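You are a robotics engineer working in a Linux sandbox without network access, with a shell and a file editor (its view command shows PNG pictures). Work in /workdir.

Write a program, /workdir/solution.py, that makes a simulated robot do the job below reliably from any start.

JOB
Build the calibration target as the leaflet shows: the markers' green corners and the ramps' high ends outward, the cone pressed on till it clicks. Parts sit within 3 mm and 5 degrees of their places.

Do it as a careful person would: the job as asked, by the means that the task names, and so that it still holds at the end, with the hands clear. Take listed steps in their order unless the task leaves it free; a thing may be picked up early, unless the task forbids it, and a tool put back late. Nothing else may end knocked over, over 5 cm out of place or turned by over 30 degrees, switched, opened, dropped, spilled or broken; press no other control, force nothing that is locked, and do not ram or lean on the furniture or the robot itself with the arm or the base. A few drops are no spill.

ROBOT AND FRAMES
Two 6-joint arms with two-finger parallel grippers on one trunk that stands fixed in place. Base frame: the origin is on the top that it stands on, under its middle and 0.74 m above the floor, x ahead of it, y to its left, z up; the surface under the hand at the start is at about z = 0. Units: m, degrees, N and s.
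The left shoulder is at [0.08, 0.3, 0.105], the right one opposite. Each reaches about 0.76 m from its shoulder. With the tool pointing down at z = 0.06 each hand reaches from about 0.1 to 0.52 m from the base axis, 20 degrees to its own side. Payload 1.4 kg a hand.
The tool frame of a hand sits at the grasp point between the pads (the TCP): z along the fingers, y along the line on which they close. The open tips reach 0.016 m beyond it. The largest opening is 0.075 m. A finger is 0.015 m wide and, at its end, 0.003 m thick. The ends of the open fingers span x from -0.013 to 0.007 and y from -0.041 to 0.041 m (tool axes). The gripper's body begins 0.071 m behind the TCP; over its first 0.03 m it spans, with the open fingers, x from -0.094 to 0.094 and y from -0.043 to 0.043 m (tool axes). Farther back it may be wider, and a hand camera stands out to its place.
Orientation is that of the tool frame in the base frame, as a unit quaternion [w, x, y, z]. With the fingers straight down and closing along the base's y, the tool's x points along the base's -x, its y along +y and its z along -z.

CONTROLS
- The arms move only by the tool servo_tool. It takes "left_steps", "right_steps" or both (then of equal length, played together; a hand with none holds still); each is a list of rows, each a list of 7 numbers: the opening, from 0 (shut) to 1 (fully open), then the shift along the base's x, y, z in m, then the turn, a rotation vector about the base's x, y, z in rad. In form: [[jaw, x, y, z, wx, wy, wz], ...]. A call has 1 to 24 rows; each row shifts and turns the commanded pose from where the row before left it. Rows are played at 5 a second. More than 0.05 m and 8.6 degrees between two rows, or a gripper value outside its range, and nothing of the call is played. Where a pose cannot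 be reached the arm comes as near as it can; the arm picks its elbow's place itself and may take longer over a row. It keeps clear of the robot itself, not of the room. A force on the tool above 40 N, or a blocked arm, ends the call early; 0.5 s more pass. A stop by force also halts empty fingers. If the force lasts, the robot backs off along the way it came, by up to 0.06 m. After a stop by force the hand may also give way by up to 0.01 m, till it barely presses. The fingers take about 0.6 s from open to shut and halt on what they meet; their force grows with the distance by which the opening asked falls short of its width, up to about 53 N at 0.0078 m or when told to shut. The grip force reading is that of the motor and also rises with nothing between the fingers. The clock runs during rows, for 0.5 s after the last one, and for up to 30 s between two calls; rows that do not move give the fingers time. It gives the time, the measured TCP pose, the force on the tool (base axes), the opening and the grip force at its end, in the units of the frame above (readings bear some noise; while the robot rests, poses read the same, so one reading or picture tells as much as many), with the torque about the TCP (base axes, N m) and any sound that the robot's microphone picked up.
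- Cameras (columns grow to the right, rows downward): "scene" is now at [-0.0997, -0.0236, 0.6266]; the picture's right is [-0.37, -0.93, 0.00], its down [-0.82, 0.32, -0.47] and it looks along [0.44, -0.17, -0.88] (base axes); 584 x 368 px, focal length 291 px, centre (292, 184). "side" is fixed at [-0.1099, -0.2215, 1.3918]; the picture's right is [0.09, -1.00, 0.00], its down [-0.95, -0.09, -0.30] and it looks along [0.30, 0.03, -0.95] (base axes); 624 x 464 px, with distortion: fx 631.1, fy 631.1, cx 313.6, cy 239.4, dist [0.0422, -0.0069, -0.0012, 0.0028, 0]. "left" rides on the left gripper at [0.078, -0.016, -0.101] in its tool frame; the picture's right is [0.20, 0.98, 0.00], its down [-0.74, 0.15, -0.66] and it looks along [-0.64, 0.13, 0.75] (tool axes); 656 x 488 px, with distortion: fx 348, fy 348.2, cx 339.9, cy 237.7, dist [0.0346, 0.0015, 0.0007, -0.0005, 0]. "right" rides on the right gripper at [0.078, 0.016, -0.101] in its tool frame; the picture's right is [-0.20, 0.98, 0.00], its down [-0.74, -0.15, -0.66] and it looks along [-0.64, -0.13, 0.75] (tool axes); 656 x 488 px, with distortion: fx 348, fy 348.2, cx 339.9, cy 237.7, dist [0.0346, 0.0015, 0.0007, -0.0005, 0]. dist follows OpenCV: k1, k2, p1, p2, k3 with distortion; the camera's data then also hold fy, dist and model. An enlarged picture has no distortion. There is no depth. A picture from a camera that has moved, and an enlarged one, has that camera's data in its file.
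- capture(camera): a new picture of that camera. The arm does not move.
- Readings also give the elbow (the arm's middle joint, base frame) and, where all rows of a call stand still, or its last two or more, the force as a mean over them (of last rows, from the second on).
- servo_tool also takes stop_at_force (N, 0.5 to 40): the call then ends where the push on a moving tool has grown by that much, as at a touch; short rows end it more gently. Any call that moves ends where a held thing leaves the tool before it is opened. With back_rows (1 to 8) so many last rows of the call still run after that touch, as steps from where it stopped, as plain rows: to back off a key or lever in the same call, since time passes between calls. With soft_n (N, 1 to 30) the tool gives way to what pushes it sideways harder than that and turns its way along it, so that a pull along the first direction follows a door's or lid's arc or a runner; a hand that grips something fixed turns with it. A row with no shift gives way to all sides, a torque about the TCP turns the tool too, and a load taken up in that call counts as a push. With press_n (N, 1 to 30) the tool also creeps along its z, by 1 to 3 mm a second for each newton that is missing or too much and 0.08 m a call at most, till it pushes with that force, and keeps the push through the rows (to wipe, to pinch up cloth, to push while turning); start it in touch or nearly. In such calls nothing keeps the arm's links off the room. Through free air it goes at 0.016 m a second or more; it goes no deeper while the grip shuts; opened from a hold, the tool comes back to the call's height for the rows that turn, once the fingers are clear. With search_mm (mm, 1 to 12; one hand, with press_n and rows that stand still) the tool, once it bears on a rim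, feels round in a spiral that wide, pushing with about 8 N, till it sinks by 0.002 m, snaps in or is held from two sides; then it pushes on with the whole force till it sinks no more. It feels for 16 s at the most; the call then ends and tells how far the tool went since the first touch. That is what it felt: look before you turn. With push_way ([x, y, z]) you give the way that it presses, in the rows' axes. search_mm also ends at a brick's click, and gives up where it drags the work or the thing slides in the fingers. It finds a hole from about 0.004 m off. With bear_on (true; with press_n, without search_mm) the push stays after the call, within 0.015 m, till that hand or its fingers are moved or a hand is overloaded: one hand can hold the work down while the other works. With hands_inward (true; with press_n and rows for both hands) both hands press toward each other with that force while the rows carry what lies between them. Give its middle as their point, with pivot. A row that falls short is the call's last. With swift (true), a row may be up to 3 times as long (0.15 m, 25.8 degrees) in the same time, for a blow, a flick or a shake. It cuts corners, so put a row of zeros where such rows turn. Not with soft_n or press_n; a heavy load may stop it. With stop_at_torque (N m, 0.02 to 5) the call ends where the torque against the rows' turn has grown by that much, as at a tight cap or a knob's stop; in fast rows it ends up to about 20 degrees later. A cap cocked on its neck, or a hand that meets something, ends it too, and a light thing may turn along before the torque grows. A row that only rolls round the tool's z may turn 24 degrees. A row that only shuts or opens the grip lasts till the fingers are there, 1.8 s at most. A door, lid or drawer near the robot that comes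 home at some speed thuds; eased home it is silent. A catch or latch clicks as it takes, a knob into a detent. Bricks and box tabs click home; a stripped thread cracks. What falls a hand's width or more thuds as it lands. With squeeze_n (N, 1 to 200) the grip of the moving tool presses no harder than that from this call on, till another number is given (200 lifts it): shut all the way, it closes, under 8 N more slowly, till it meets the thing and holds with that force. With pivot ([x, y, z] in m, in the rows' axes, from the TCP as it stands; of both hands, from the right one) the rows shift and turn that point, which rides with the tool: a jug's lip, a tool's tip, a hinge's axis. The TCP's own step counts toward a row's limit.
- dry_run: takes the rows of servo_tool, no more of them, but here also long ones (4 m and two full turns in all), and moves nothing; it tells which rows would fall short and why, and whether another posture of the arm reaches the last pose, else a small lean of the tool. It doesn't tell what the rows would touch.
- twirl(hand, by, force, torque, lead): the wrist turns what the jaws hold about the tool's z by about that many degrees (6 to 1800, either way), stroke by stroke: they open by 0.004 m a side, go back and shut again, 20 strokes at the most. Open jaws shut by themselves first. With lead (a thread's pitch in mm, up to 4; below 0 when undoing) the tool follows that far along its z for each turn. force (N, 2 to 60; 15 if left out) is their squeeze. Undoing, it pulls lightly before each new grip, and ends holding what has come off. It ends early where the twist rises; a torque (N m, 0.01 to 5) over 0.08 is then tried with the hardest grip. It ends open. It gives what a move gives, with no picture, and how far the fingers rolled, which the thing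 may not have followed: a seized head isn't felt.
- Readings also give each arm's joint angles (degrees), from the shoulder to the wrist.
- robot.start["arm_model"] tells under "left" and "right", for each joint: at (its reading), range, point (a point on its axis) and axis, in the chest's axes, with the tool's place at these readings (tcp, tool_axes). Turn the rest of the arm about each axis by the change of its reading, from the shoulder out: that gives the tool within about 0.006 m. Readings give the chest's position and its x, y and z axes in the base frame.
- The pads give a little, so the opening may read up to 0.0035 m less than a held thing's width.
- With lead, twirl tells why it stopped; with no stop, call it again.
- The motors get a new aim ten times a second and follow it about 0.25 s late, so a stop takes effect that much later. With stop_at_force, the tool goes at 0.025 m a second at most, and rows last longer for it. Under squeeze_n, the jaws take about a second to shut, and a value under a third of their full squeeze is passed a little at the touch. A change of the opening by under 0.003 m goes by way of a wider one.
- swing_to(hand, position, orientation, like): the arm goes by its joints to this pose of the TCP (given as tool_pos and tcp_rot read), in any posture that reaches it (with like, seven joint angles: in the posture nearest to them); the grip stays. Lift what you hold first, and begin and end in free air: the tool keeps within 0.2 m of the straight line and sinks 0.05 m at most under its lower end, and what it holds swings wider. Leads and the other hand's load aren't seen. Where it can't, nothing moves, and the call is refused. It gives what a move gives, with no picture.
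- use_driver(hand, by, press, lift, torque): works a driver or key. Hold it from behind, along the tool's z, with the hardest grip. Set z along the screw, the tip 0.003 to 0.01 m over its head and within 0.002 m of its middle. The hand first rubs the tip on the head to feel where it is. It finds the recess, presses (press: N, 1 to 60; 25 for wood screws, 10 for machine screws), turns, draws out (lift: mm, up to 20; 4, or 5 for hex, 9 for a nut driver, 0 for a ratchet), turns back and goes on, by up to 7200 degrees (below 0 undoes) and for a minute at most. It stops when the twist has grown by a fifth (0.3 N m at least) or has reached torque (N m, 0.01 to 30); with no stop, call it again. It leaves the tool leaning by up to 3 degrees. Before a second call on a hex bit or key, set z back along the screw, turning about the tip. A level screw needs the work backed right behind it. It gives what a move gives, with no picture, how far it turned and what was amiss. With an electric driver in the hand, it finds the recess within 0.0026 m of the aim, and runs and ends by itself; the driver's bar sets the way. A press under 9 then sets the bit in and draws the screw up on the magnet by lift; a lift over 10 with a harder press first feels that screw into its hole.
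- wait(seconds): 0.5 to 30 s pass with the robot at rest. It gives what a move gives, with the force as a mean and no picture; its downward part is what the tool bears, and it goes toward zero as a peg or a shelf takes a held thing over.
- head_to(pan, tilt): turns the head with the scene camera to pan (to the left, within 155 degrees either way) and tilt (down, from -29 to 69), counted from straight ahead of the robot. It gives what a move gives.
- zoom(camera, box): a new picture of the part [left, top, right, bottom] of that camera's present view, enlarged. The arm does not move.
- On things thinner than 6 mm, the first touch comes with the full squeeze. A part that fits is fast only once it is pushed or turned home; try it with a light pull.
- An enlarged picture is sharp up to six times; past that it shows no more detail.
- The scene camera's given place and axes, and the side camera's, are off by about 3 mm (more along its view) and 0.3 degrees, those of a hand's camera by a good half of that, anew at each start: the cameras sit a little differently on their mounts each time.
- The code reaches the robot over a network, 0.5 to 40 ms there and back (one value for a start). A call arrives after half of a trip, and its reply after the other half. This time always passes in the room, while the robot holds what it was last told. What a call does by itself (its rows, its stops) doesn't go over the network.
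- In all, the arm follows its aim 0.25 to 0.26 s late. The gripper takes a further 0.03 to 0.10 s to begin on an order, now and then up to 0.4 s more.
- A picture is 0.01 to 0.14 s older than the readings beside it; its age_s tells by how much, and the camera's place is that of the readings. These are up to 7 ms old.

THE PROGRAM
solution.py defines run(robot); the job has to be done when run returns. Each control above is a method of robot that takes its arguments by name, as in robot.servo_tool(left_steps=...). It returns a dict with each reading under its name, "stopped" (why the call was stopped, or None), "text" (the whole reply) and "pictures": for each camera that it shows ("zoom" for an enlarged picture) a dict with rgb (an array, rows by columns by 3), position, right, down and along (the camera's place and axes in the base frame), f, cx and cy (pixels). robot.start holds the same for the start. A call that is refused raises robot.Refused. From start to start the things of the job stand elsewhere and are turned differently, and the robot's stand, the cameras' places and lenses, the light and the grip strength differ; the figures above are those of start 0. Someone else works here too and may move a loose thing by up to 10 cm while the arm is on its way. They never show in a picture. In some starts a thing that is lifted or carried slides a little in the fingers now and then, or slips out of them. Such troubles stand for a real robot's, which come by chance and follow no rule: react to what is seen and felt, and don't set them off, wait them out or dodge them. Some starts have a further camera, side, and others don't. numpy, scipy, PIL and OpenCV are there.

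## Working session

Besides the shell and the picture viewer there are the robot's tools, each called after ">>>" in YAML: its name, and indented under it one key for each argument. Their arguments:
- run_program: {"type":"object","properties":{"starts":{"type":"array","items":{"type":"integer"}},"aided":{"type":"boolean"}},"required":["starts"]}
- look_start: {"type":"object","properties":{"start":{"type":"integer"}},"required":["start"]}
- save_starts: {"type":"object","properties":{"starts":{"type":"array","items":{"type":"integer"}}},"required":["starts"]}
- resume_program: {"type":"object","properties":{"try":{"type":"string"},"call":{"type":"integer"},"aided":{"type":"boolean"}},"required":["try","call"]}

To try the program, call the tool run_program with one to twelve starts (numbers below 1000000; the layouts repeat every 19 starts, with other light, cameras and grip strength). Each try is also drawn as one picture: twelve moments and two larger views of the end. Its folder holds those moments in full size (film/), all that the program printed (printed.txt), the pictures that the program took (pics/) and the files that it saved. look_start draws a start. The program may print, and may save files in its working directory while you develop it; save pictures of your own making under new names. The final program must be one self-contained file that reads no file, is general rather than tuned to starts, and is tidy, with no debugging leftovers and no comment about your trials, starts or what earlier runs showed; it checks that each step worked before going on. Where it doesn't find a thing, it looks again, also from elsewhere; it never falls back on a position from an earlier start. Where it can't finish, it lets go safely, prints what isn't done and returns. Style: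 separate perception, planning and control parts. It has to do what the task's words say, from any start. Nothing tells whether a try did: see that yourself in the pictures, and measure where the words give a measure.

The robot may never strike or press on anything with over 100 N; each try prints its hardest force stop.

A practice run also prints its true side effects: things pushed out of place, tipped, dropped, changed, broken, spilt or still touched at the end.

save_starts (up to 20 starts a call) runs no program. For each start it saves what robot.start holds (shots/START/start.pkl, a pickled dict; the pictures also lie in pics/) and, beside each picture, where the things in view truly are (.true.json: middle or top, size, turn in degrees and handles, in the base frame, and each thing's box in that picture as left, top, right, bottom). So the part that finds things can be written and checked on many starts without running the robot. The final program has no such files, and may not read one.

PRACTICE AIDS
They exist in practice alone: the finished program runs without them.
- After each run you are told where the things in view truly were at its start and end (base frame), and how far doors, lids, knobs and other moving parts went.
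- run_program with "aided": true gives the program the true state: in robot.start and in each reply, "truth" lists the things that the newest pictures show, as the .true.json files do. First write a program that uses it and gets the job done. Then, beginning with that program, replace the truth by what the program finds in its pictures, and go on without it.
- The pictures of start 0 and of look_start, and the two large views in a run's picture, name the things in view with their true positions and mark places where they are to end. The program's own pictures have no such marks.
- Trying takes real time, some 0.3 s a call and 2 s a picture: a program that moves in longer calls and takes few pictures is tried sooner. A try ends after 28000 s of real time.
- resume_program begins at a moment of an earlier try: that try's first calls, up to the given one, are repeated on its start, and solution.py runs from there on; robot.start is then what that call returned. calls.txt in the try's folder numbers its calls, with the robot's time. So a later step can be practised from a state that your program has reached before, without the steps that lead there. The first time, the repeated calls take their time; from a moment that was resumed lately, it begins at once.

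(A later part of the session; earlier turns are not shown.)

```bash
cd /workdir && cat src/55_worker.py; cat dev/devwrap.py
```

```text
PARKING = {"left": (25, 0.26), "right": (-120, 0.32)}       # azimuth and distance from the arm's base
RETRIES = np.array([(0, 0, 0), (0, 0, 0), (1.5, 0, 0), (-1.5, 0, 0), (0, 1.5, 0), (0, -1.5, 0)]) * MM
CLICK_FORCE = 33        # the hardest push on the cone, in N


def nearest_spin(kind, goal, pose):
    """The goal pose of a part, spun about its axis to be nearest to its pose if it is round."""
    if kind.symmetry:
        return goal
    return pose_of(goal[:3, 3], turn_onto(pose[:3, 2], goal[:3, 2]) @ pose[:3, :3])


class Worker(Arm):
    """An arm with its skills at the bench; each is guided and checked through the hand's camera."""

    def __init__(self, robot, side, bench):
        self.bench, self.partner = bench, None
        self.calibrated = False
        super().__init__(robot, side)

    def read(self, reply):
        super().read(reply)
        self.bench.hear(str(reply.get("heard")))

    def own_bulk(self, partner=None):
        """The rest of the robot; `partner` is the other arm's tool pose, if not its present one."""
        return [MAST, Thing(SHOULDER, pose_of(self.kinematics.base)), self.partner.body(partner)]

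    def terrain(self, left_out=None, partner=None):
        """What the hand has to clear."""
        return Terrain(self.bench.things(left_out) + self.own_bulk(partner))

    def azimuth_of(self, point):
        return np.arctan2(*(point - self.kinematics.base)[1::-1]) / DEG

    def pose_around(self, azimuth, distance, height, lean, roll=0):
        """A tool pose by its place around the arm's base, with its angles in degrees."""
        heading = rot(EZ * azimuth * DEG)
        return pose_of(self.kinematics.base + heading @ [distance, 0, height],
                       heading @ rot(-EY * lean * DEG) @ rot(EZ * roll * DEG) @ DOWN)

    def draw_in(self):
        self.slide_to(self.pose_around(self.azimuth_of(self.tool[:3, 3]), 0.3, 0.17, 15), 25 * MM)

    @property
    def parking(self):
        return self.pose_around(*PARKING[self.side], 0.16, 15)

    def park(self):
        if norm(self.parking[:3, 3] - self.tool[:3, 3]) > 0.04:
            self.travel(self.terrain(), self.parking)

    def calibrate(self):
        """Learns the arm's errors from a few looks at the nearest large fixture."""
        bench = self.bench
        target = min(bench.supports, key=lambda thing: norm(thing.centre - self.kinematics.base) - thing.kind.radius)
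        self.opening, finger_fits = FULL_OPENING, []
        for turn, *place in ((0, 0.25, 0.18, 10, 0), (-20, 0.3, 0.15, 5, 50), (15, 0.3, 0.15, 5, -50)):
            self.travel(self.terrain(), self.pose_around(self.azimuth_of(target.centre) + turn, *place))
            view = self.look()
            for _ in range(2 if turn == 0 else 1):
                self.sight(view, [target] + bench.things(target, *bench.easels), bench.easels)
            finger_fits.append(self.find_fingers())
        self.model.fingers = max(finger_fits, key=lambda fit: fit[0])[1]
        self.calibrated = True

    # ---- looking

    def look_near(self, point):
        """A view from the hand, whose pose is corrected on the fixtures around a point."""
        view, bench = self.look(), self.bench
        if ground_heights(point[None, :2], [bench.plate])[0]:
            self.sight(view, [bench.plate], bench.things(bench.plate))
        elif near := [thing for thing in bench.supports if norm(thing.centre - point) < thing.kind.radius + 0.1]:
            self.sight(view, near, bench.things(*near), sliding(0.4 * MM, 0.1 * DEG))
        return view

    def spot(self, part, distance):
        """Looks at a part, which may be off by about `distance`, and updates its pose."""
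        view = self.look_near(part.centre)
        found = self.sight(view, [part], self.bench.things(part), sliding(distance, distance * DEG / MM, part.leaning), 0.4)
        if not found:
            self.bench.doubt(part)
            raise Trouble(f"the {part.kind.name} is not where it was")
        part.pose, part.confirmed = nearest_spin(part.kind, found[0].pose, part.pose), True

    def identify(self, part):
        """Looks whether a part lies otherwise than thought: nearby, or with another side up."""
        view, bench = self.look_near(part.centre), self.bench
        others = bench.things(part, *bench.supports) + self.in_the_picture()
        region = [(middle - 30 * MM, middle + 30 * MM) for middle in part.centre[:2]]
        finds = [part] + [thing for thing, _ in search(view, part.kind, region, bench.supports, others, astray=True)[:7]]
        part.sightings = part.sightings[-3:] + [(view, bench.supports + others)]
        scores = [corroboration(thing, part.sightings) for thing in finds]
        thing = finds[np.argmax(scores)] if max(scores) > scores[0] + 0.015 else part
        note("identify", [(finds[k].centre, finds[k].pose[2, :3], finds[k].leaning, scores[k]) for k in [0, *np.argsort(scores)[::-1][:2]]])  #D
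        part.pose, part.leaning = nearest_spin(part.kind, thing.pose, part.pose), thing.leaning
        note_view(view, bench.things(), "identify")  #D

    def check_load(self, looseness):
        """Updates how the part lies in the fingers, searching wider if it has slid."""
        if self.width < EMPTY:
            raise Trouble(f"the {self.held.kind.name} has slipped out of the fingers")
        fits = []
        for factor in (1, 3, 8):
            fits.append(self.find_load(self.bench.things(), looseness * factor))
            match, held = max(fits, key=lambda fit: quality(fit[0]))
            hidden = fits[0][0].seen < 0.35
            if quality(match) > 0.58 or hidden:
                break
        if quality(match) > 0.42:
            self.held = held
        elif not hidden:
            raise Trouble(f"the {held.kind.name} is not seen in the fingers")

    def check_load_at(self, goal, looseness=1):
        self.check_load(looseness)
        self.look_near(goal[:3, 3])
        note_truth(self)  #D

    # ---- taking

    def approach(self, plan):
        """Hovers over a part and looks at it; tells whether it lies as planned."""
        planned = plan.part.pose
        self.opening = plan.opening
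        self.travel(self.terrain(), shifted(planned @ plan.grasp, HOVER * EZ))
        if plan.part.astray:
            self.identify(plan.part)
        self.spot(plan.part, 3 * MM)
        return lies_at(plan.part, planned, 6 * MM, 10 * DEG)

    def take(self, plan):
        part = plan.part
        self.slide_to(shifted(part.pose @ plan.grasp, 6 * MM * EZ))
        self.spot(part, 1.5 * MM)
        for tolerance in np.linspace(1.1, 2.7, 5) * MM:
            self.slide_to(part.pose @ plan.grasp)
            error = norm(step_between(self.tool, part.pose @ plan.grasp)[:3])
            note("grasp error", step_between(self.tool, part.pose @ plan.grasp) / UNITS)  #D
            if error < tolerance:
                break
        if error > 4 * MM:
            raise Trouble(f"the fingers do not get round the {part.kind.name}")
        self.set_jaws(0)
        note("closed", self.width, self.reply[self.side + "_grasp_force"], step_between(self.tool, part.pose @ plan.grasp) / UNITS)  #D
        if not plan.least < self.width < plan.opening - 5 * MM:
            raise Trouble(f"the fingers missed the {part.kind.name}")
        self.bench.parts.remove(part)
        self.held = Thing(part.kind, inverse(self.tool) @ part.pose)
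        note_truth(self)  #D

    def lift(self):
        self.rise(HOVER - 10 * MM, free=False)
        self.check_load(2)
        note_truth(self)  #D

    # ---- setting down

    def aim(self, goal, height=0):
        """The tool's pose that holds the part so high above a goal."""
        return shifted(nearest_spin(self.held.kind, goal, self.load().pose), height * EZ) @ inverse(self.held.pose)

    def height_over(self, goal):
        return self.load().pose[2, 3] - goal[2, 3]

    def align(self, goal, depth):
        """Brings the part in line with its goal, just above where it enters."""
        for attempt in range(4):
            self.slide_to(self.aim(goal, depth + max(5 - attempt, 3) * MM))
            self.check_load_at(goal)
            error = step_between(self.load().pose, self.aim(goal, depth) @ self.held.pose)
            note("align error", error / UNITS)  #D
            if norm(error[:2]) < (0.7 + 0.1 * attempt) * MM and norm(error[3:]) < 1.2 * DEG:
                return

    def lower(self, goal, depth):
        """Lowers the part in stages; tells whether it went most of the way in."""
        for stage in np.arange(depth - 9 * MM, 6 * MM, -15 * MM):
            self.slide_to(self.aim(goal, stage), 5 * MM, free=False)
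            note("stage", stage, self.height_over(goal), self.reply[self.side + "_contact_force"])  #D
            if self.height_over(goal) > stage + 6 * MM:
                return False
        self.slide_to(self.aim(goal), 5 * MM, free=False, push=3 * MM)
        note("insert error", step_between(self.tool, self.aim(goal)) / UNITS, self.reply[self.side + "_contact_force"])  #D
        note_truth(self)  #D
        for _ in range(3):
            if depth and self.height_over(goal) > 1.5 * MM and self.push < 16:
                self.press(self.aim(goal))
                note("push", step_between(self.tool, self.aim(goal)) / UNITS, self.reply[self.side + "_contact_force"])  #D
        return self.height_over(goal) < 6 * MM

    def click_on(self, goal):
        """Presses the cone harder and harder; tells whether it clicked."""
        for _ in range(14):
            if self.bench.clicked or self.push > CLICK_FORCE:
                break
            self.press(self.aim(goal))
            note("press", step_between(self.tool, self.aim(goal)) / UNITS, self.reply[self.side + "_contact_force"])  #D
        return self.bench.clicked

    def set_down(self, goal, depth):
        """Carries the part to a goal, into or onto which it slides by `depth`."""
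        kind = self.held.kind
        self.travel(self.terrain(), shifted(goal, (depth + 15 * MM) * EZ) @ inverse(self.held.pose))
        self.check_load_at(goal, 2)
        for offset in RETRIES:
            self.align(shifted(goal, offset), depth)
            entered = self.lower(shifted(goal, offset), depth)
            latching = kind is CONE and depth
            if latching and (self.bench.clicked or entered and self.click_on(goal)):
                return
            self.relax()
            self.check_load_at(goal)
            note("set", entered, step_between(self.load().pose, self.aim(goal) @ self.held.pose) / UNITS)  #D
            if entered and not latching and lies_at(self.load(), goal, 5 * MM, 8 * DEG):
                return
            self.rise(depth + 6 * MM - self.height_over(goal), free=False)
        raise Trouble(f"the {kind.name} does not go into its place")

    def let_go(self):
        self.held = None
        self.set_jaws(self.width + 2 * GAP)
        self.rise(HOVER - 10 * MM)

    def release(self, goal):
        part = Thing(self.held.kind, goal, astray=True)
        self.bench.parts.append(part)
        self.let_go()
        return part

    def check_seat(self, part):
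        """Looks whether a part that was let go sits as it should."""
        goal = part.pose  #D
        part.leaning = True
        self.spot(part, 1.5 * MM)
        note("released", np.divide(misplacement(part, goal), (MM, DEG)))  #D
        self.bench.tick_off(part)

    def put_aside(self):
        """Lays the part on a free spot of the table, however it lies in the fingers."""
        terrain, points = self.terrain(), self.points()
        tools = np.array([self.pose_around(azimuth, distance, 0, 10)
                          for azimuth in range(-55, 56, 5) for distance in (0.2, 0.25, 0.3, 0.35)])
        tools = shifted(tools[tools[:, 1, 3] < WORK_AREA[1][1] - 0.05], (2 * MM - apply(tools[0], points)[:, 2].min()) * EZ)
        tool = tools[np.argmax(terrain.clearance(shifted(tools, HOVER * EZ), points) + terrain.room_around(tools[:, :3, 3]))]
        self.travel(terrain, shifted(tool, HOVER * EZ))
        self.slide_to(tool, 5 * MM, free=False)
        self.let_go()

    def recover(self):
        """After a setback: stops pushing, and opens the fingers unless they still hold their part."""
        self.relax()
        if self.held and self.width < EMPTY:
            self.held = None
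        if not self.held and not self.opening:
            self.set_jaws(self.width + 2 * GAP)
# ---- development wrapper
import time as _time, pickle as _pickle, traceback as _tb, os as _os
UNITS = np.r_[[MM]*3, [DEG]*3]
_S = dict(n=0, t=0, truth=None, log=None, k=0, bench=None, t0=_time.time(), moves=[], fixes=[], world=np.eye(4), views=[])
def _fmt(a):
    if isinstance(a, (float, np.floating)): return f"{a:.4f}".rstrip('0') if abs(a) < 0.7 else f"{a:.2f}"
    if isinstance(a, np.ndarray) and a.ndim == 1 and len(a) == 6: return '[' + ' '.join(f"{x:.2f}" for x in a) + ']'
    if isinstance(a, (np.ndarray, list, tuple)): return '[' + ' '.join(_fmt(x) for x in a) + ']'
    return str(a)
def note(*a):
    if _S['log'] is None: _S['log'] = open('log.txt', 'w')
    _S['log'].write(f"{_S['n']} {_S['t']:.0f}s " + ' '.join(_fmt(x) for x in a) + '\n'); _S['log'].flush()
def _draw(view, things, im, col, others=None):
    c = view.outline(things, others)[0]
    p = np.round(view.project(c[:, :3])).astype(int); p = p[view.contains(p)]
    im[p[:, 1], p[:, 0]] = col
def note_view(view, things, tag):
    im = np.ascontiguousarray(view.rgb[..., ::-1])
    cv2.imwrite(f"s{_S['n']:04d}.png", im)
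    _S.setdefault('surveys', []).append(dict(n=_S['n'], pose=view.pose, focal=view.focal, middle=view.middle, dist=view.distortion, things=_pack(things), truth=_S['truth']))
    if things: _draw(view, things, im, (0, 255, 0))
    cv2.imwrite(f"v{_S['n']:04d}_{tag}.jpg", im, [cv2.IMWRITE_JPEG_QUALITY, 88, cv2.IMWRITE_JPEG_SAMPLING_FACTOR, cv2.IMWRITE_JPEG_SAMPLING_FACTOR_444])
def _pack(ts): return [(t.kind.name if t.kind.name != 'finger' else 'finger%d' % (1 if t.kind is FINGERS[1] else -1), t.pose) for t in ts if t.kind.name != 'arm']
def note_match(view, things, others, pivot, match, cov, axes=np.eye(3)):
    A = np.kron(np.eye(2), axes)
    note('  see', things[0].kind.name, len(things), 'step', A.T @ match.step / UNITS, 'sd0', np.round(np.sqrt(np.trace(cov[:3, :3])) / MM, 1), 'sd', np.sqrt(np.diag(A.T @ match.cov @ A)) / UNITS, f"e{match.edges:.2f} c{match.colours:.2f} s{match.seen:.2f}")
    _S['views'].append(dict(n=getattr(view, 'n', _S['n']), pose=view.pose, focal=view.focal, middle=view.middle, dist=view.distortion, things=_pack(things), others=_pack(others), pivot=pivot, cov=cov, match=tuple(match)))
def note_found(f): _S['found'] = f
def note_rest(arm, view):
    view.n = _S['n']
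    e = step_between(arm.kinematics.chain(arm.motors)[0] @ arm.mount, view.pose) / UNITS
    _S['fixes'].append(dict(n=_S['n'], side=arm.side, motors=arm.motors, angles=arm.angles, given=view.pose, truth=_S['truth'], width=arm.width))
def note_move(arm, path, d):
    lag = arm.kinematics.solve(arm.command) - arm.motors
    e = step_between(arm.model.tool(path[-1]), arm.tool) / UNITS
    note('    move', np.round(norm(step_between(*arm.model.tool(path[[0, -1]]))[:3]) / MM, 1), 'err', e, 'dq', (arm.angles - path[-1]) / DEG, ''.join('-0+'[int(x) + 1] for x in d))
    _S['moves'].append(dict(n=_S['n'], side=arm.side, start=path[0], goal=path[-1], d=d, lag=lag, motors=arm.motors, bias=arm.friction.bias, band=arm.friction.band))
def note_wrench(arm):
    _S.setdefault('wrench', []).append(dict(n=_S['n'], side=arm.side, motors=arm.motors, lag=arm.kinematics.solve(arm.command) - arm.motors, F=np.r_[arm.reply[arm.side + '_contact_force'], arm.reply[arm.side + '_torque']], width=arm.width))
def note_bench(b):
    _S['bench'] = b; _S['world'] = pose_of([0.285, -0.2, 0]) @ inverse(b.plate.pose)
    for t in b.things(*b.seated.values()): note('thing', t.kind.name, (_S['world'] @ t.pose)[:3, 3], np.round(rotvec((_S['world'] @ t.pose)[:3, :3]) / DEG, 1))
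    note('plate', b.plate.pose[:3, 3], rotvec(b.plate.pose[:3, :3]) / DEG)
def note_truth(arm):
    if not _S['truth'] or not arm.held: return
    t = Thing(arm.held.kind, _S['world'] @ arm.load().pose)
    c = [x for x in _S['truth'] if norm(np.array(x['centre']) - t.centre) < 0.02]
    if c:
        x = min(c, key=lambda x: norm(np.array(x['centre']) - t.centre))
        note('  TRUTH', x['name'], 'mine-true', np.round((t.centre - x['centre']) / MM, 1), 'tilt', x.get('tilt'), np.round(angle_between(t.pose[:3, 2], EZ) / DEG, 1), 'yaw', x.get('yaw'), np.round(np.arctan2(-t.pose[1, 0], -t.pose[0, 0]) / DEG, 1), x['centre'])
def note_plan(p, seat):
    tool = p.part.pose @ p.grasp
    note('PLAN', getattr(seat, 'name', seat), p.arm.side, 'cost', p.cost, 'from', p.part.pose[:3, 3], 'tilt', round(np.arcsin(-p.grasp[2, 0]) / DEG), 'q', p.arm.model.solve(tool) / DEG, 'real', round(_time.time() - _S['t0']))
class _Rec:
    def __init__(s, r): s.r = r; s.start = r.start; s.Refused = r.Refused
    def __getattr__(s, name):
        def call(**k):
            _S['n'] += 1
            r = getattr(s.r, name)(**k)
            _S['t'] = r.get('time', _S['t']); _S['truth'] = r.get('truth', _S['truth'])
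            extra = {a: b for a, b in r.items() if not (a.startswith(('left_', 'right_', 'chest', 'head')) or 'joints allow' in a or a in ('text', 'time', 'truth', 'pictures')) and b}
            if extra and name not in ('capture', 'zoom'): note('REPLY', extra)
            return r
        return call
_run = run
def run(robot):
    try: _run(_Rec(robot))
    except BaseException:
        note(_tb.format_exc()); print(_tb.format_exc()[-300:])
    note('END real', round(_time.time() - _S['t0']), 'cpu', round(_time.process_time()))
    _pickle.dump({**{k: _S[k] for k in ('moves', 'fixes', 'world', 'views', 'wrench', 'surveys') if k in _S}, 'start': {k: v for k, v in robot.start.items() if k != 'pictures'}}, open('log.pkl', 'wb'))
```

```bash
cd /workdir && grep -v "    move" runs/013_start42/log.txt | awk '$1>=25 && $1<=62' | cut -c1-220 | grep -v thing
```

```text
25 63s   see base plate 21 step [-2.76 2.02 0.29 0.16 0.28 -0.02] sd0 3.80 sd [0.08 0.12 0.17 0.04 0.11 0.03] e0.75 c1.00 s0.26
26 63s   see finger 2 step [-2.54 0.30 1.50 -0.07 0.08 -0.03] sd0 0.5 sd [0.24 0.32 0.30 0.10 0.13 0.12] e0.69 c1.00 s1.00
26 63s PLAN spindle at row 0, column 0 right cost 0.97 from [0.362 0.0159 0.018] tilt 10 q [44.88 38.68 67.36 64.36 88.01 3.49] real 288
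26 63s costs [[0.99]]
26 63s PLAN spindle at row 0, column 0 right cost 0.99 from [0.362 0.0159 0.018] tilt 10 q [44.88 38.68 67.36 64.36 88.01 3.49] real 288
26 63s path height 0.092 detour 0
26 63s tightness 0
28 67s   see base plate 3 step [-1.93 1.58 0.11 0.34 -0.13 -0.14] sd0 4.70 sd [0.53 0.20 1.22 0.25 0.29 0.10] e0.91 c1.00 s0.12
28 67s   see spindle 1 step [0.06 -0.30 0.12 0.00 0.20 -0.02] sd0 4.30 sd [0.28 0.21 0.43 0.21 0.24 3.00] e0.66 c1.00 s1.00
30 69s   see base plate 3 step [0.13 0.36 -0.06 0.08 -0.02 0.02] sd0 1.90 sd [0.42 0.16 0.85 0.18 0.24 0.09] e0.92 c1.00 s0.13
30 69s   see spindle 1 step [-0.05 -0.04 0.05 0.08 0.15 0.01] sd0 2.20 sd [0.23 0.17 0.27 0.16 0.20 1.50] e0.69 c1.00 s1.00
31 71s grasp error [1.33 0.45 2.21 0.45 -0.37 -0.33]
32 72s grasp error [1.64 0.28 2.22 0.40 -0.42 0.08]
33 73s grasp error [1.19 0.64 2.22 0.39 -0.42 0.18]
34 74s grasp error [-0.23 -0.59 2.06 -0.11 0.00 0.21]
35 75s closed 0.0108 59.90 [-0.14 -0.71 2.47 -0.08 -0.10 0.20]
37 76s   see spindle 1 step [-0.40 0.14 -0.68 -0.49 -0.29 0.08] sd0 2.90 sd [0.85 0.24 1.31 0.50 1.45 0.99] e0.12 c1.00 s0.59
38 76s   see spindle 1 step [-17.41 1.37 -12.22 1.92 4.66 -0.58] sd0 8.70 sd [2.58 0.59 2.80 0.98 3.33 2.91] e0.31 c1.00 s0.43
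39 76s   see spindle 1 step [-21.76 0.42 -7.73 0.97 9.82 -0.54] sd0 23.10 sd [1.64 0.63 1.75 3.26 3.00 7.53] e0.38 c1.00 s0.27
39 76s SETBACK the spindle is not seen in the fingers
40 78s path height 0.1705 detour 0
40 78s tightness 0
53 90s search leaflet [[[0.4454 -0.077 0.] 0.78] [[0.4427 -0.1842 0.] 0.4561]]
53 90s plate [0.2827 -0.1995 0.] [0. 0. 0.1827]
53 90s LANDING 0.2448 [0.2827 -0.1995 0.026] [0. 0. 1.00]
53 90s path height 0.0996 detour 0
53 90s tightness 0
56 102s   see spindle 1 step [0.04 0.17 0.01 -0.53 0.01 0.09] sd0 2.90 sd [0.76 0.22 1.23 0.46 1.30 0.99] e0.13 c1.00 s0.60
57 102s   see spindle 1 step [5.08 0.44 24.80 -0.15 0.17 0.01] sd0 8.70 sd [0.34 0.11 0.63 0.56 0.32 2.95] e0.85 c1.00 s0.83
58 102s   see base plate 1 step [-0.74 0.30 -0.02 0.06 0.03 -0.01] sd0 2.90 sd [0.11 0.13 0.12 0.08 0.11 0.06] e0.92 c1.00 s0.46
60 104s   see spindle 1 step [-0.02 -0.02 0.05 -0.00 0.01 0.00] sd0 1.40 sd [0.27 0.09 0.39 0.14 0.20 0.49] e0.86 c1.00 s0.83
61 104s   see base plate 1 step [-0.00 -0.16 0.30 0.05 0.04 -0.03] sd0 0.80 sd [0.11 0.12 0.12 0.07 0.09 0.06] e0.92 c1.00 s0.50
61 104s align error [0.85 -0.80 -4.77 0.01 -0.05 0.00]
```

```bash
cd /workdir && grep -v "    move" runs/013_start46/log.txt | awk '$1>=180 && $1<=340' | cut -c1-200 | grep -v "thing\|base plate"
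```

```text
180 240s path height 0.1602 detour 0
180 240s tightness 0
182 244s   see post tray 21 step [-0.06 5.13 2.55 0.36 0.33 3.20] sd0 37.10 sd [0.18 0.14 0.33 0.04 0.12 0.03] e0.69 c0.99 s0.59
182 244s   see post tray 21 step [0.14 0.00 0.00 0.00 -0.00 0.00] sd0 0.5 sd [0.14 0.12 0.23 0.03 0.09 0.02] e0.69 c0.99 s0.59
183 244s   see finger 2 step [-2.15 -0.28 1.09 -0.00 0.01 0.05] sd0 0.5 sd [0.24 0.29 0.29 0.12 0.10 0.12] e0.75 c1.00 s1.00
183 244s tightness 1
185 251s   see post tray 21 step [-2.05 -2.67 1.29 -0.51 -0.03 -0.22] sd0 4.40 sd [0.18 0.08 0.23 0.06 0.12 0.05] e0.72 c1.00 s0.42
186 251s   see finger 2 step [-1.47 -1.34 1.38 -0.03 0.05 0.04] sd0 0.5 sd [0.20 0.34 0.29 0.10 0.13 0.12] e0.72 c1.00 s1.00
186 251s path height 0.2593 detour 0
186 251s tightness 0
188 257s   see post tray 21 step [-2.69 0.23 -2.24 0.39 0.30 -0.03] sd0 3.90 sd [0.06 0.15 0.22 0.07 0.08 0.04] e0.74 c1.00 s0.34
189 257s   see finger 2 step [-2.02 0.75 1.13 0.04 0.04 0.05] sd0 0.5 sd [0.32 0.22 0.30 0.13 0.10 0.12] e0.72 c1.00 s1.00
189 257s PLAN cone at row 0, column 0 left cost 5.79 from [0.4764 0.1277 0.] tilt 35 q [20.55 20.49 108.51 16.60 85.46 -5.07] real 600
189 257s costs [[5.85]]
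189 257s PLAN cone at row 0, column 0 left cost 5.85 from [0.4764 0.1277 0.] tilt 35 q [20.55 20.49 108.51 16.60 85.46 -5.07] real 600
189 257s path height 0.0531 detour 0
189 257s tightness 0
191 262s   see cone 1 step [1.85 -7.92 -7.03 -0.02 0.86 -0.05] sd0 9.10 sd [0.77 0.39 0.56 0.33 0.56 3.01] e0.75 c1.00 s1.00
193 264s   see cone 1 step [-0.52 0.53 0.33 -0.03 -0.04 0.00] sd0 4.10 sd [0.70 0.33 0.29 0.30 0.50 1.53] e0.89 c1.00 s1.00
194 265s grasp error [1.49 -0.80 0.01 0.02 -0.16 -0.08]
195 266s grasp error [0.98 0.20 0.20 0.11 -0.20 -0.14]
196 267s closed 0.0209 56.60 [0.46 0.48 -0.72 0.22 0.01 -0.16]
198 269s   see cone 1 step [0.27 -0.69 -2.12 0.08 -1.33 0.07] sd0 2.90 sd [0.17 0.08 0.21 0.60 1.12 0.84] e0.70 c1.00 s0.85
198 269s LANDING 4.87 [0.286 -0.1998 0.066] [0. 0. 1.00]
198 269s path height 0.1195 detour 0
198 269s tightness 0
200 274s   see cone 1 step [0.05 -0.03 -0.06 0.06 0.51 -0.04] sd0 2.90 sd [0.17 0.07 0.22 0.60 1.12 0.84] e0.74 c1.00 s0.85
203 275s   see cone 1 step [-0.09 0.04 0.10 0.01 -0.09 -0.01] sd0 1.40 sd [0.16 0.05 0.20 0.33 0.96 0.43] e0.74 c1.00 s0.85
204 275s align error [-1.85 2.67 -0.54 -0.38 0.09 0.00]
206 276s   see cone 1 step [0.03 -0.01 -0.07 -0.08 -0.16 0.05] sd0 1.40 sd [0.16 0.06 0.20 0.34 0.96 0.43] e0.72 c1.00 s0.85
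207 276s align error [-0.60 -0.30 -0.60 -0.28 0.13 0.00]
208 279s insert error [-1.16 2.75 -12.24 1.93 0.72 -0.00] [3.10 -4.30 6.10]
209 280s push [-0.30 1.02 -11.36 1.34 0.46 0.00] [-4.00 6.00 0.1]
210 280s push [-0.40 0.50 -10.94 0.99 0.12 -0.00] [-3.80 5.60 0.90]
211 281s push [-0.89 1.41 -10.84 0.95 0.10 0.00] [-5.30 10.10 -0.5]
213 282s   see cone 1 step [-0.03 0.02 0.10 0.08 0.20 -0.05] sd0 1.40 sd [0.16 0.05 0.20 0.34 0.96 0.43] e0.77 c1.00 s0.85
214 282s set False [-1.06 1.66 -12.21 0.75 0.02 -0.00]
217 284s   see cone 1 step [-0.08 0.00 0.06 0.05 0.19 -0.03] sd0 1.40 sd [0.16 0.06 0.20 0.34 0.97 0.43] e0.75 c1.00 s0.85
218 284s align error [-0.09 -0.30 -7.17 0.09 -0.26 -0.00]
219 287s insert error [-1.38 3.76 -13.00 1.98 0.72 -0.00] [5.20 -7.90 6.70]
220 287s push [-0.84 3.56 -11.96 1.76 0.60 0.00] [-1.90 3.70 1.60]
221 288s push [0.18 1.38 -11.43 1.22 0.38 0.00] [-4.80 8.60 -0.2]
222 289s push [0.09 1.36 -11.28 0.64 0.31 0.00] [-0.90 3.80 2.80]
224 290s   see cone 1 step [0.09 -0.03 -0.13 -0.05 -0.39 0.04] sd0 1.40 sd [0.16 0.06 0.20 0.34 0.98 0.43] e0.73 c1.00 s0.85
225 290s set False [-0.05 2.02 -12.36 0.96 0.32 0.00]
228 292s   see cone 1 step [-0.01 -0.00 0.05 0.06 0.47 -0.04] sd0 1.40 sd [0.17 0.06 0.20 0.34 1.01 0.43] e0.75 c1.00 s0.85
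229 292s align error [0.13 0.63 -6.33 -0.40 0.02 -0.00]
230 294s insert error [-1.31 3.17 -13.04 2.17 0.68 0.00] [2.20 -4.30 5.20]
231 295s push [-0.18 1.01 -11.84 1.21 0.18 0.00] [-6.30 9.20 -1.20]
232 296s push [-0.43 1.06 -11.49 1.18 0.23 0.00] [-3.00 5.70 0.70]
233 297s push [-0.47 1.14 -11.34 1.08 0.18 0.00] [-3.00 3.60 1.60]
235 298s   see cone 1 step [0.00 0.02 0.00 -0.01 -0.31 0.01] sd0 1.40 sd [0.16 0.06 0.20 0.34 0.97 0.43] e0.75 c1.00 s0.85
236 298s set False [-2.59 1.66 -12.29 1.24 0.15 -0.00]
239 300s   see cone 1 step [-0.03 -0.00 0.02 0.00 0.13 -0.00] sd0 1.40 sd [0.16 0.06 0.20 0.34 0.98 0.43] e0.75 c1.00 s0.85
240 300s align error [-0.68 0.41 -6.43 0.17 -0.02 -0.00]
242 302s   see cone 1 step [-0.05 0.01 0.05 0.01 0.21 -0.01] sd0 1.40 sd [0.16 0.05 0.20 0.34 0.97 0.43] e0.76 c1.00 s0.85
243 302s align error [1.04 1.37 -5.60 -0.14 0.06 0.00]
245 303s   see cone 1 step [0.11 -0.02 -0.09 -0.04 -0.39 0.03] sd0 1.40 sd [0.16 0.05 0.20 0.34 0.96 0.43] e0.75 c1.00 s0.85
246 303s align error [1.93 -1.08 -0.57 -0.14 -0.28 -0.00]
248 304s   see cone 1 step [-0.05 0.00 0.03 0.01 0.01 -0.01] sd0 1.40 sd [0.16 0.05 0.20 0.34 0.96 0.43] e0.76 c1.00 s0.85
249 304s align error [-0.59 -2.44 -3.42 -0.19 -0.31 -0.00]
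250 307s insert error [-2.14 3.16 -12.19 1.79 0.60 0.00] [2.10 -1.90 9.20]
251 308s push [-1.71 3.46 -11.93 1.75 0.75 0.00] [-0.1 2.40 6.10]
252 308s push [-1.54 3.13 -11.68 1.68 0.71 0.00] [-3.80 7.80 3.00]
253 309s push [-1.27 3.33 -11.54 1.21 0.48 0.00] [-2.90 6.10 5.30]
255 310s   see cone 1 step [0.03 -0.01 -0.04 0.00 -0.14 -0.00] sd0 1.40 sd [0.16 0.06 0.20 0.34 0.96 0.43] e0.76 c1.00 s0.85
256 310s set False [-0.62 4.47 -12.96 1.64 0.58 0.00]
259 312s   see cone 1 step [-0.11 0.03 0.14 0.04 0.47 -0.03] sd0 1.40 sd [0.16 0.05 0.20 0.34 0.97 0.43] e0.78 c1.00 s0.85
260 312s align error [-0.09 1.07 -5.33 -0.18 -0.05 -0.00]
262 314s   see cone 1 step [0.12 -0.02 -0.11 -0.03 -0.27 0.02] sd0 1.40 sd [0.16 0.06 0.20 0.34 0.96 0.43] e0.76 c1.00 s0.85
263 314s align error [-1.35 -0.99 -1.12 -0.18 0.13 -0.00]
265 315s   see cone 1 step [-0.03 0.01 0.01 0.02 -0.09 -0.01] sd0 1.40 sd [0.16 0.05 0.20 0.34 0.96 0.43] e0.76 c1.00 s0.85
266 315s align error [0.19 -1.76 -3.14 -0.01 -0.22 -0.00]
268 317s   see cone 1 step [-0.00 -0.01 -0.04 -0.03 0.09 0.02] sd0 1.40 sd [0.16 0.06 0.20 0.34 0.96 0.43] e0.76 c1.00 s0.85
269 317s align error [0.57 -1.16 -4.10 -0.19 -0.01 -0.00]
270 319s insert error [0.35 5.49 -11.59 2.32 0.56 0.00] [3.10 -3.70 8.50]
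271 320s push [0.39 5.39 -11.17 2.20 0.52 0.00] [-2.10 5.10 3.90]
272 321s push [0.68 4.78 -11.22 1.50 0.16 0.00] [-4.50 9.00 1.80]
273 322s push [0.61 4.74 -11.06 1.38 0.17 0.00] [-2.10 4.70 4.90]
275 322s   see cone 1 step [0.03 -0.00 0.00 0.02 -0.23 -0.01] sd0 1.40 sd [0.16 0.05 0.20 0.33 0.96 0.43] e0.77 c1.00 s0.85
276 322s set False [1.34 3.31 -12.55 1.58 0.04 0.00]
279 325s   see cone 1 step [-0.07 0.00 0.06 0.05 0.42 -0.04] sd0 1.40 sd [0.17 0.06 0.20 0.34 0.98 0.43] e0.75 c1.00 s0.85
280 325s align error [-1.10 0.09 -5.57 0.06 0.20 0.00]
282 326s   see cone 1 step [0.03 0.01 -0.02 -0.01 -0.28 0.00] sd0 1.40 sd [0.16 0.06 0.20 0.34 0.96 0.43] e0.75 c1.00 s0.85
283 326s align error [-0.94 3.05 -0.69 0.57 -0.01 -0.00]
285 328s   see cone 1 step [-0.01 -0.02 -0.07 -0.06 0.10 0.05] sd0 1.40 sd [0.15 0.05 0.19 0.34 0.97 0.43] e0.79 c1.00 s0.85
286 328s align error [-0.10 0.35 -5.26 -0.14 0.04 0.00]
287 330s insert error [-0.28 3.34 -11.93 1.99 0.41 0.00] [3.60 -8.30 5.00]
288 331s push [-0.14 2.58 -11.27 2.00 0.40 0.00] [0.2 1.00 2.10]
289 332s push [0.82 0.77 -11.06 1.12 -0.07 0.00] [-4.00 5.80 0.2]
290 332s push [0.52 0.90 -10.84 0.59 -0.29 -0.00] [-4.10 6.40 0.70]
292 333s   see cone 1 step [0.04 0.01 0.02 0.01 -0.21 -0.01] sd0 1.40 sd [0.16 0.06 0.20 0.34 0.96 0.43] e0.76 c1.00 s0.85
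293 333s set False [-0.20 2.94 -12.35 0.85 -0.22 0.00]
294 335s SETBACK the cone does not go into its place
296 336s path height 0.1215 detour 0
296 336s tightness 0
308 344s search leaflet [[[0.4941 -0.2916 0.] 0.79] [[0.4804 -0.399 0.] 0.4803]]
308 344s seated? spindle at row 0, column 0 0.357 0.3713 [0.4165 0.]
308 344s seated? large step disc at row 0, column 0 0.92 0.73 [0.4591 0.]
308 344s seated? medium step disc at row 0, column 0 0.5472 0.73 [0.1916 0.]
308 344s seated? small step disc at row 0, column 0 0.692 0.91 [0.2197 0.]
308 344s plate [0.286 -0.1998 0.] [0. 0. -0.025]
308 344s LANDING 4.20 [0.286 -0.1998 0.066] [0. 0. 1.00]
308 344s path height 0.1203 detour 0
308 344s tightness 0
311 356s   see cone 1 step [0.03 -0.03 -0.07 0.04 0.12 -0.02] sd0 2.90 sd [0.17 0.07 0.21 0.60 1.11 0.84] e0.81 c1.00 s0.85
314 358s   see cone 1 step [-0.09 0.03 0.15 -0.03 0.07 0.02] sd0 1.40 sd [0.16 0.06 0.21 0.34 0.99 0.43] e0.75 c1.00 s0.85
315 358s align error [0.14 -1.96 -0.88 -0.76 -0.35 -0.00]
317 359s   see cone 1 step [0.05 -0.00 -0.05 -0.04 -0.22 0.02] sd0 1.40 sd [0.16 0.06 0.20 0.34 0.97 0.43] e0.74 c1.00 s0.85
318 359s align error [0.81 -0.83 0.69 0.03 -0.37 -0.00]
320 361s   see cone 1 step [0.01 -0.02 -0.03 0.05 0.22 -0.03] sd0 1.40 sd [0.16 0.05 0.19 0.34 0.96 0.43] e0.81 c1.00 s0.85
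321 361s align error [-1.03 0.41 -3.87 -0.23 0.09 -0.00]
323 362s   see cone 1 step [-0.02 0.00 0.02 0.02 0.23 -0.02] sd0 1.40 sd [0.17 0.06 0.20 0.34 0.98 0.43] e0.74 c1.00 s0.85
324 362s align error [0.14 1.19 -2.70 -0.11 -0.09 -0.00]
325 364s insert error [0.25 0.32 -1.72 0.53 0.06 0.00] [3.30 -5.50 3.70]
326 365s push [0.26 0.24 -1.25 0.80 -0.19 0.00] [-2.80 2.30 -1.20]
327 366s press [0.27 0.34 -1.25 0.83 -0.19 -0.00] [-0.1 -0.2 2.30]
328 366s press [0.26 0.38 -1.24 0.89 -0.16 0.00] [-0.2 -1.80 2.80]
329 367s press [-0.05 0.44 -1.26 0.82 -0.12 -0.00] [-0.2 -0.2 3.30]
330 368s press [-0.15 0.64 -0.70 0.71 -0.17 -0.00] [-2.30 3.80 2.20]
331 369s REPLY {'heard': 'snap'}
331 369s press [0.26 -0.11 0.27 0.41 -0.16 -0.00] [-3.80 6.80 3.70]
334 372s   see cone 1 step [0.03 -1.62 0.01 -0.17 0.16 -0.00] sd0 2.60 sd [0.12 0.74 0.43 1.79 0.62 1.50] e0.75 c1.00 s1.00
334 372s released [1.63 0.2375]
334 372s costs [[1.38 1.01] [1.38 1.01]]
334 372s path height 0.14 detour 0
334 372s tightness 0
336 380s PLAN red ball post at row 1, column -1 right cost 1.38 from [0.2835 0.0853 0.018] tilt 15 q [59.53 35.73 66.19 64.44 90.10 -1.72] real 849
336 380s path height 0.139 detour 0
336 380s tightness 0
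339 391s   see post tray 2 step [1.48 -0.09 2.99 0.30 0.14 -0.32] sd0 2.60 sd [0.17 0.27 0.31 0.21 0.20 0.13] e0.89 c1.00 s0.48
339 391s   see red ball post 1 step [0.31 -0.16 -0.10 0.09 0.01 0.07] sd0 4.30 sd [0.15 0.18 0.23 0.16 0.15 3.00] e0.67 c1.00 s1.00
```

```bash
cd /workdir && cat runs/013_start46/log.txt | awk '$1>=198 && $1<=232' | cut -c1-220 | grep -v "thing\|see cone"; echo; cat runs/013_start46/log.txt | awk '$1>=309 && $1<=334' | cut -c1-220 | grep -v "thing\|see cone"; ls runs/013_start46 | head -30
```

```text
198 269s LANDING 4.87 [0.286 -0.1998 0.066] [0. 0. 1.00]
198 269s path height 0.1195 detour 0
198 269s tightness 0
199 274s     move 377.50 err [-0.23 -1.24 0.68 -0.19 -0.29 -0.21] dq [0.12 0.02 -0.10 -0.16 0.10 -0.17] +-+---
201 274s   see base plate 1 step [-4.52 6.28 9.06 -0.96 -0.12 0.28] sd0 5.20 sd [0.24 0.43 0.19 0.16 0.22 0.14] e0.37 c1.00 s0.47
202 275s     move 10.10 err [1.09 -2.69 -3.68 0.26 -0.13 -0.08] dq [0.10 1.07 -1.12 0.23 0.22 -0.11] --+--0
204 275s   see base plate 1 step [-0.74 -0.12 0.74 -0.26 -0.03 0.10] sd0 1.40 sd [0.21 0.41 0.15 0.12 0.18 0.11] e0.42 c1.00 s0.48
204 275s align error [-1.85 2.67 -0.54 -0.38 0.09 0.00]
205 276s     move 4.80 err [0.59 0.29 -3.43 0.37 -0.08 0.03] dq [0.01 0.30 0.12 -0.12 0.22 -0.10] --+--0
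207 276s   see base plate 1 step [0.03 0.10 0.00 -0.09 -0.04 0.04] sd0 0.80 sd [0.18 0.36 0.13 0.10 0.16 0.09] e0.44 c1.00 s0.48
207 276s align error [-0.60 -0.30 -0.60 -0.28 0.13 0.00]
208 279s     move 12.60 err [1.26 -2.91 12.18 -1.89 -0.72 -0.24] dq [-0.08 -1.29 0.22 -0.83 -0.38 -0.14] 0-+--0
208 279s insert error [-1.16 2.75 -12.24 1.93 0.72 -0.00] [3.10 -4.30 6.10]
209 280s push [-0.30 1.02 -11.36 1.34 0.46 0.00] [-4.00 6.00 0.1]
210 280s push [-0.40 0.50 -10.94 0.99 0.12 -0.00] [-3.80 5.60 0.90]
211 281s push [-0.89 1.41 -10.84 0.95 0.10 0.00] [-5.30 10.10 -0.5]
214 282s   see base plate 1 step [-0.45 -0.06 0.16 -0.12 0.01 0.01] sd0 1.20 sd [0.18 0.39 0.14 0.11 0.16 0.10] e0.44 c1.00 s0.49
214 282s set False [-1.06 1.66 -12.21 0.75 0.02 -0.00]
215 283s     move 5.80 err [-0.03 0.14 -5.82 0.17 0.06 -0.05] dq [0.00 0.08 1.11 -1.00 -0.00 -0.06] 0+-+00
216 284s     move 5.20 err [0.06 0.51 1.96 -0.28 0.20 0.00] dq [-0.14 -0.29 0.15 -0.02 -0.34 0.05] ++-++0
218 284s   see base plate 1 step [-0.12 0.08 -0.17 -0.03 -0.01 -0.01] sd0 0.80 sd [0.16 0.35 0.14 0.10 0.14 0.09] e0.42 c1.00 s0.49
218 284s align error [-0.09 -0.30 -7.17 0.09 -0.26 -0.00]
219 287s     move 19.20 err [1.49 -3.92 12.95 -1.94 -0.72 -0.09] dq [-0.04 -1.08 -0.30 -0.62 -0.30 0.04] +-+-+0
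219 287s insert error [-1.38 3.76 -13.00 1.98 0.72 -0.00] [5.20 -7.90 6.70]
220 287s push [-0.84 3.56 -11.96 1.76 0.60 0.00] [-1.90 3.70 1.60]
221 288s push [0.18 1.38 -11.43 1.22 0.38 0.00] [-4.80 8.60 -0.2]
222 289s push [0.09 1.36 -11.28 0.64 0.31 0.00] [-0.90 3.80 2.80]
225 290s   see base plate 1 step [0.04 0.22 -0.09 -0.10 -0.03 0.02] sd0 1.30 sd [0.18 0.40 0.14 0.11 0.15 0.10] e0.44 c1.00 s0.49
225 290s set False [-0.05 2.02 -12.36 0.96 0.32 0.00]
226 291s     move 5.60 err [0.35 -0.70 -0.28 0.19 0.11 0.02] dq [0.00 0.51 -0.90 0.59 -0.00 0.02] 0+-+00
227 292s     move 2.70 err [-0.17 -0.46 0.91 -0.07 -0.09 -0.22] dq [0.04 0.05 -0.26 0.17 -0.05 -0.19] -+-+0-
229 292s   see base plate 1 step [-0.08 0.23 -0.45 -0.02 -0.00 0.01] sd0 1.00 sd [0.17 0.38 0.15 0.11 0.15 0.09] e0.42 c1.00 s0.49
229 292s align error [0.13 0.63 -6.33 -0.40 0.02 -0.00]
230 294s     move 18.40 err [1.43 -3.40 13.05 -2.12 -0.68 -0.15] dq [-0.11 -1.37 0.26 -1.00 -0.49 -0.00] --+--0
230 294s insert error [-1.31 3.17 -13.04 2.17 0.68 0.00] [2.20 -4.30 5.20]
231 295s push [-0.18 1.01 -11.84 1.21 0.18 0.00] [-6.30 9.20 -1.20]
232 296s push [-0.43 1.06 -11.49 1.18 0.23 0.00] [-3.00 5.70 0.70]

310 356s     move 604.90 err [-0.15 1.25 -0.70 0.36 0.11 -0.04] dq [-0.03 0.12 -0.20 0.46 0.02 -0.10] +-+---
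312 356s   see base plate 1 step [0.78 -8.47 0.91 -0.55 0.16 0.26] sd0 2.60 sd [0.13 0.24 0.15 0.10 0.11 0.10] e0.81 c1.00 s0.50
313 358s     move 12.40 err [-0.53 1.65 -4.63 0.73 0.37 -0.04] dq [-0.03 0.42 0.03 0.37 -0.03 -0.07] +++--+
315 358s   see base plate 1 step [-0.44 -0.43 -0.64 0.03 -0.01 -0.02] sd0 0.70 sd [0.11 0.20 0.12 0.07 0.09 0.08] e0.81 c1.00 s0.48
315 358s align error [0.14 -1.96 -0.88 -0.76 -0.35 -0.00]
316 359s     move 3.50 err [-0.49 0.55 -4.28 0.16 0.40 -0.02] dq [-0.07 0.06 0.78 -0.54 -0.29 0.07] +-+-00
318 359s   see base plate 1 step [0.22 -0.43 0.43 -0.04 -0.00 0.03] sd0 0.6 sd [0.10 0.19 0.11 0.07 0.08 0.07] e0.81 c1.00 s0.48
318 359s align error [0.81 -0.83 0.69 0.03 -0.37 -0.00]
319 361s     move 3.80 err [0.38 -0.37 0.16 0.08 -0.04 0.14] dq [0.02 0.22 -0.44 0.25 0.15 0.11] ++-++0
321 361s   see base plate 1 step [-0.80 -0.01 -0.70 0.06 0.12 -0.02] sd0 0.6 sd [0.10 0.19 0.12 0.07 0.07 0.07] e0.80 c1.00 s0.49
321 361s align error [-1.03 0.41 -3.87 -0.23 0.09 -0.00]
322 362s     move 1.40 err [0.48 -1.39 0.43 -0.20 -0.03 -0.16] dq [-0.01 0.27 -0.50 0.07 -0.15 -0.11] 0-+--0
324 362s   see base plate 1 step [0.72 -0.48 0.76 -0.09 -0.08 0.03] sd0 0.5 sd [0.10 0.18 0.11 0.06 0.07 0.07] e0.80 c1.00 s0.49
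324 362s align error [0.14 1.19 -2.70 -0.11 -0.09 -0.00]
325 364s     move 14.80 err [-0.30 0.35 1.64 -0.49 -0.08 0.03] dq [-0.04 -0.70 1.04 -0.82 -0.14 0.08] --+-00
325 364s insert error [0.25 0.32 -1.72 0.53 0.06 0.00] [3.30 -5.50 3.70]
326 365s push [0.26 0.24 -1.25 0.80 -0.19 0.00] [-2.80 2.30 -1.20]
327 366s press [0.27 0.34 -1.25 0.83 -0.19 -0.00] [-0.1 -0.2 2.30]
328 366s press [0.26 0.38 -1.24 0.89 -0.16 0.00] [-0.2 -1.80 2.80]
329 367s press [-0.05 0.44 -1.26 0.82 -0.12 -0.00] [-0.2 -0.2 3.30]
330 368s press [-0.15 0.64 -0.70 0.71 -0.17 -0.00] [-2.30 3.80 2.20]
331 369s REPLY {'heard': 'snap'}
331 369s press [0.26 -0.11 0.27 0.41 -0.16 -0.00] [-3.80 6.80 3.70]
333 372s     move 25.00 err [0.65 -1.23 1.16 -0.32 -0.17 -0.00] dq [0.00 0.01 -0.14 -0.23 -0.00 -0.00] 0+-+00
334 372s   see base plate 1 step [-1.67 -2.13 -0.49 -0.10 0.21 -0.04] sd0 1.50 sd [0.13 0.23 0.16 0.09 0.10 0.09] e0.80 c1.00 s0.47
334 372s released [1.63 0.2375]
334 372s costs [[1.38 1.01] [1.38 1.01]]
334 372s path height 0.14 detour 0
334 372s tightness 0
calls.txt
film
film.png
log.pkl
log.txt
pics
printed.txt
s0015.png
s0082.png
s0084.png
s0087.png
s0308.png
s0689.png
solution.py
v0015_survey.jpg
v0082_survey.jpg
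v0084_identify.jpg
v0087_identify.jpg
v0308_survey.jpg
v0689_survey.jpg
```

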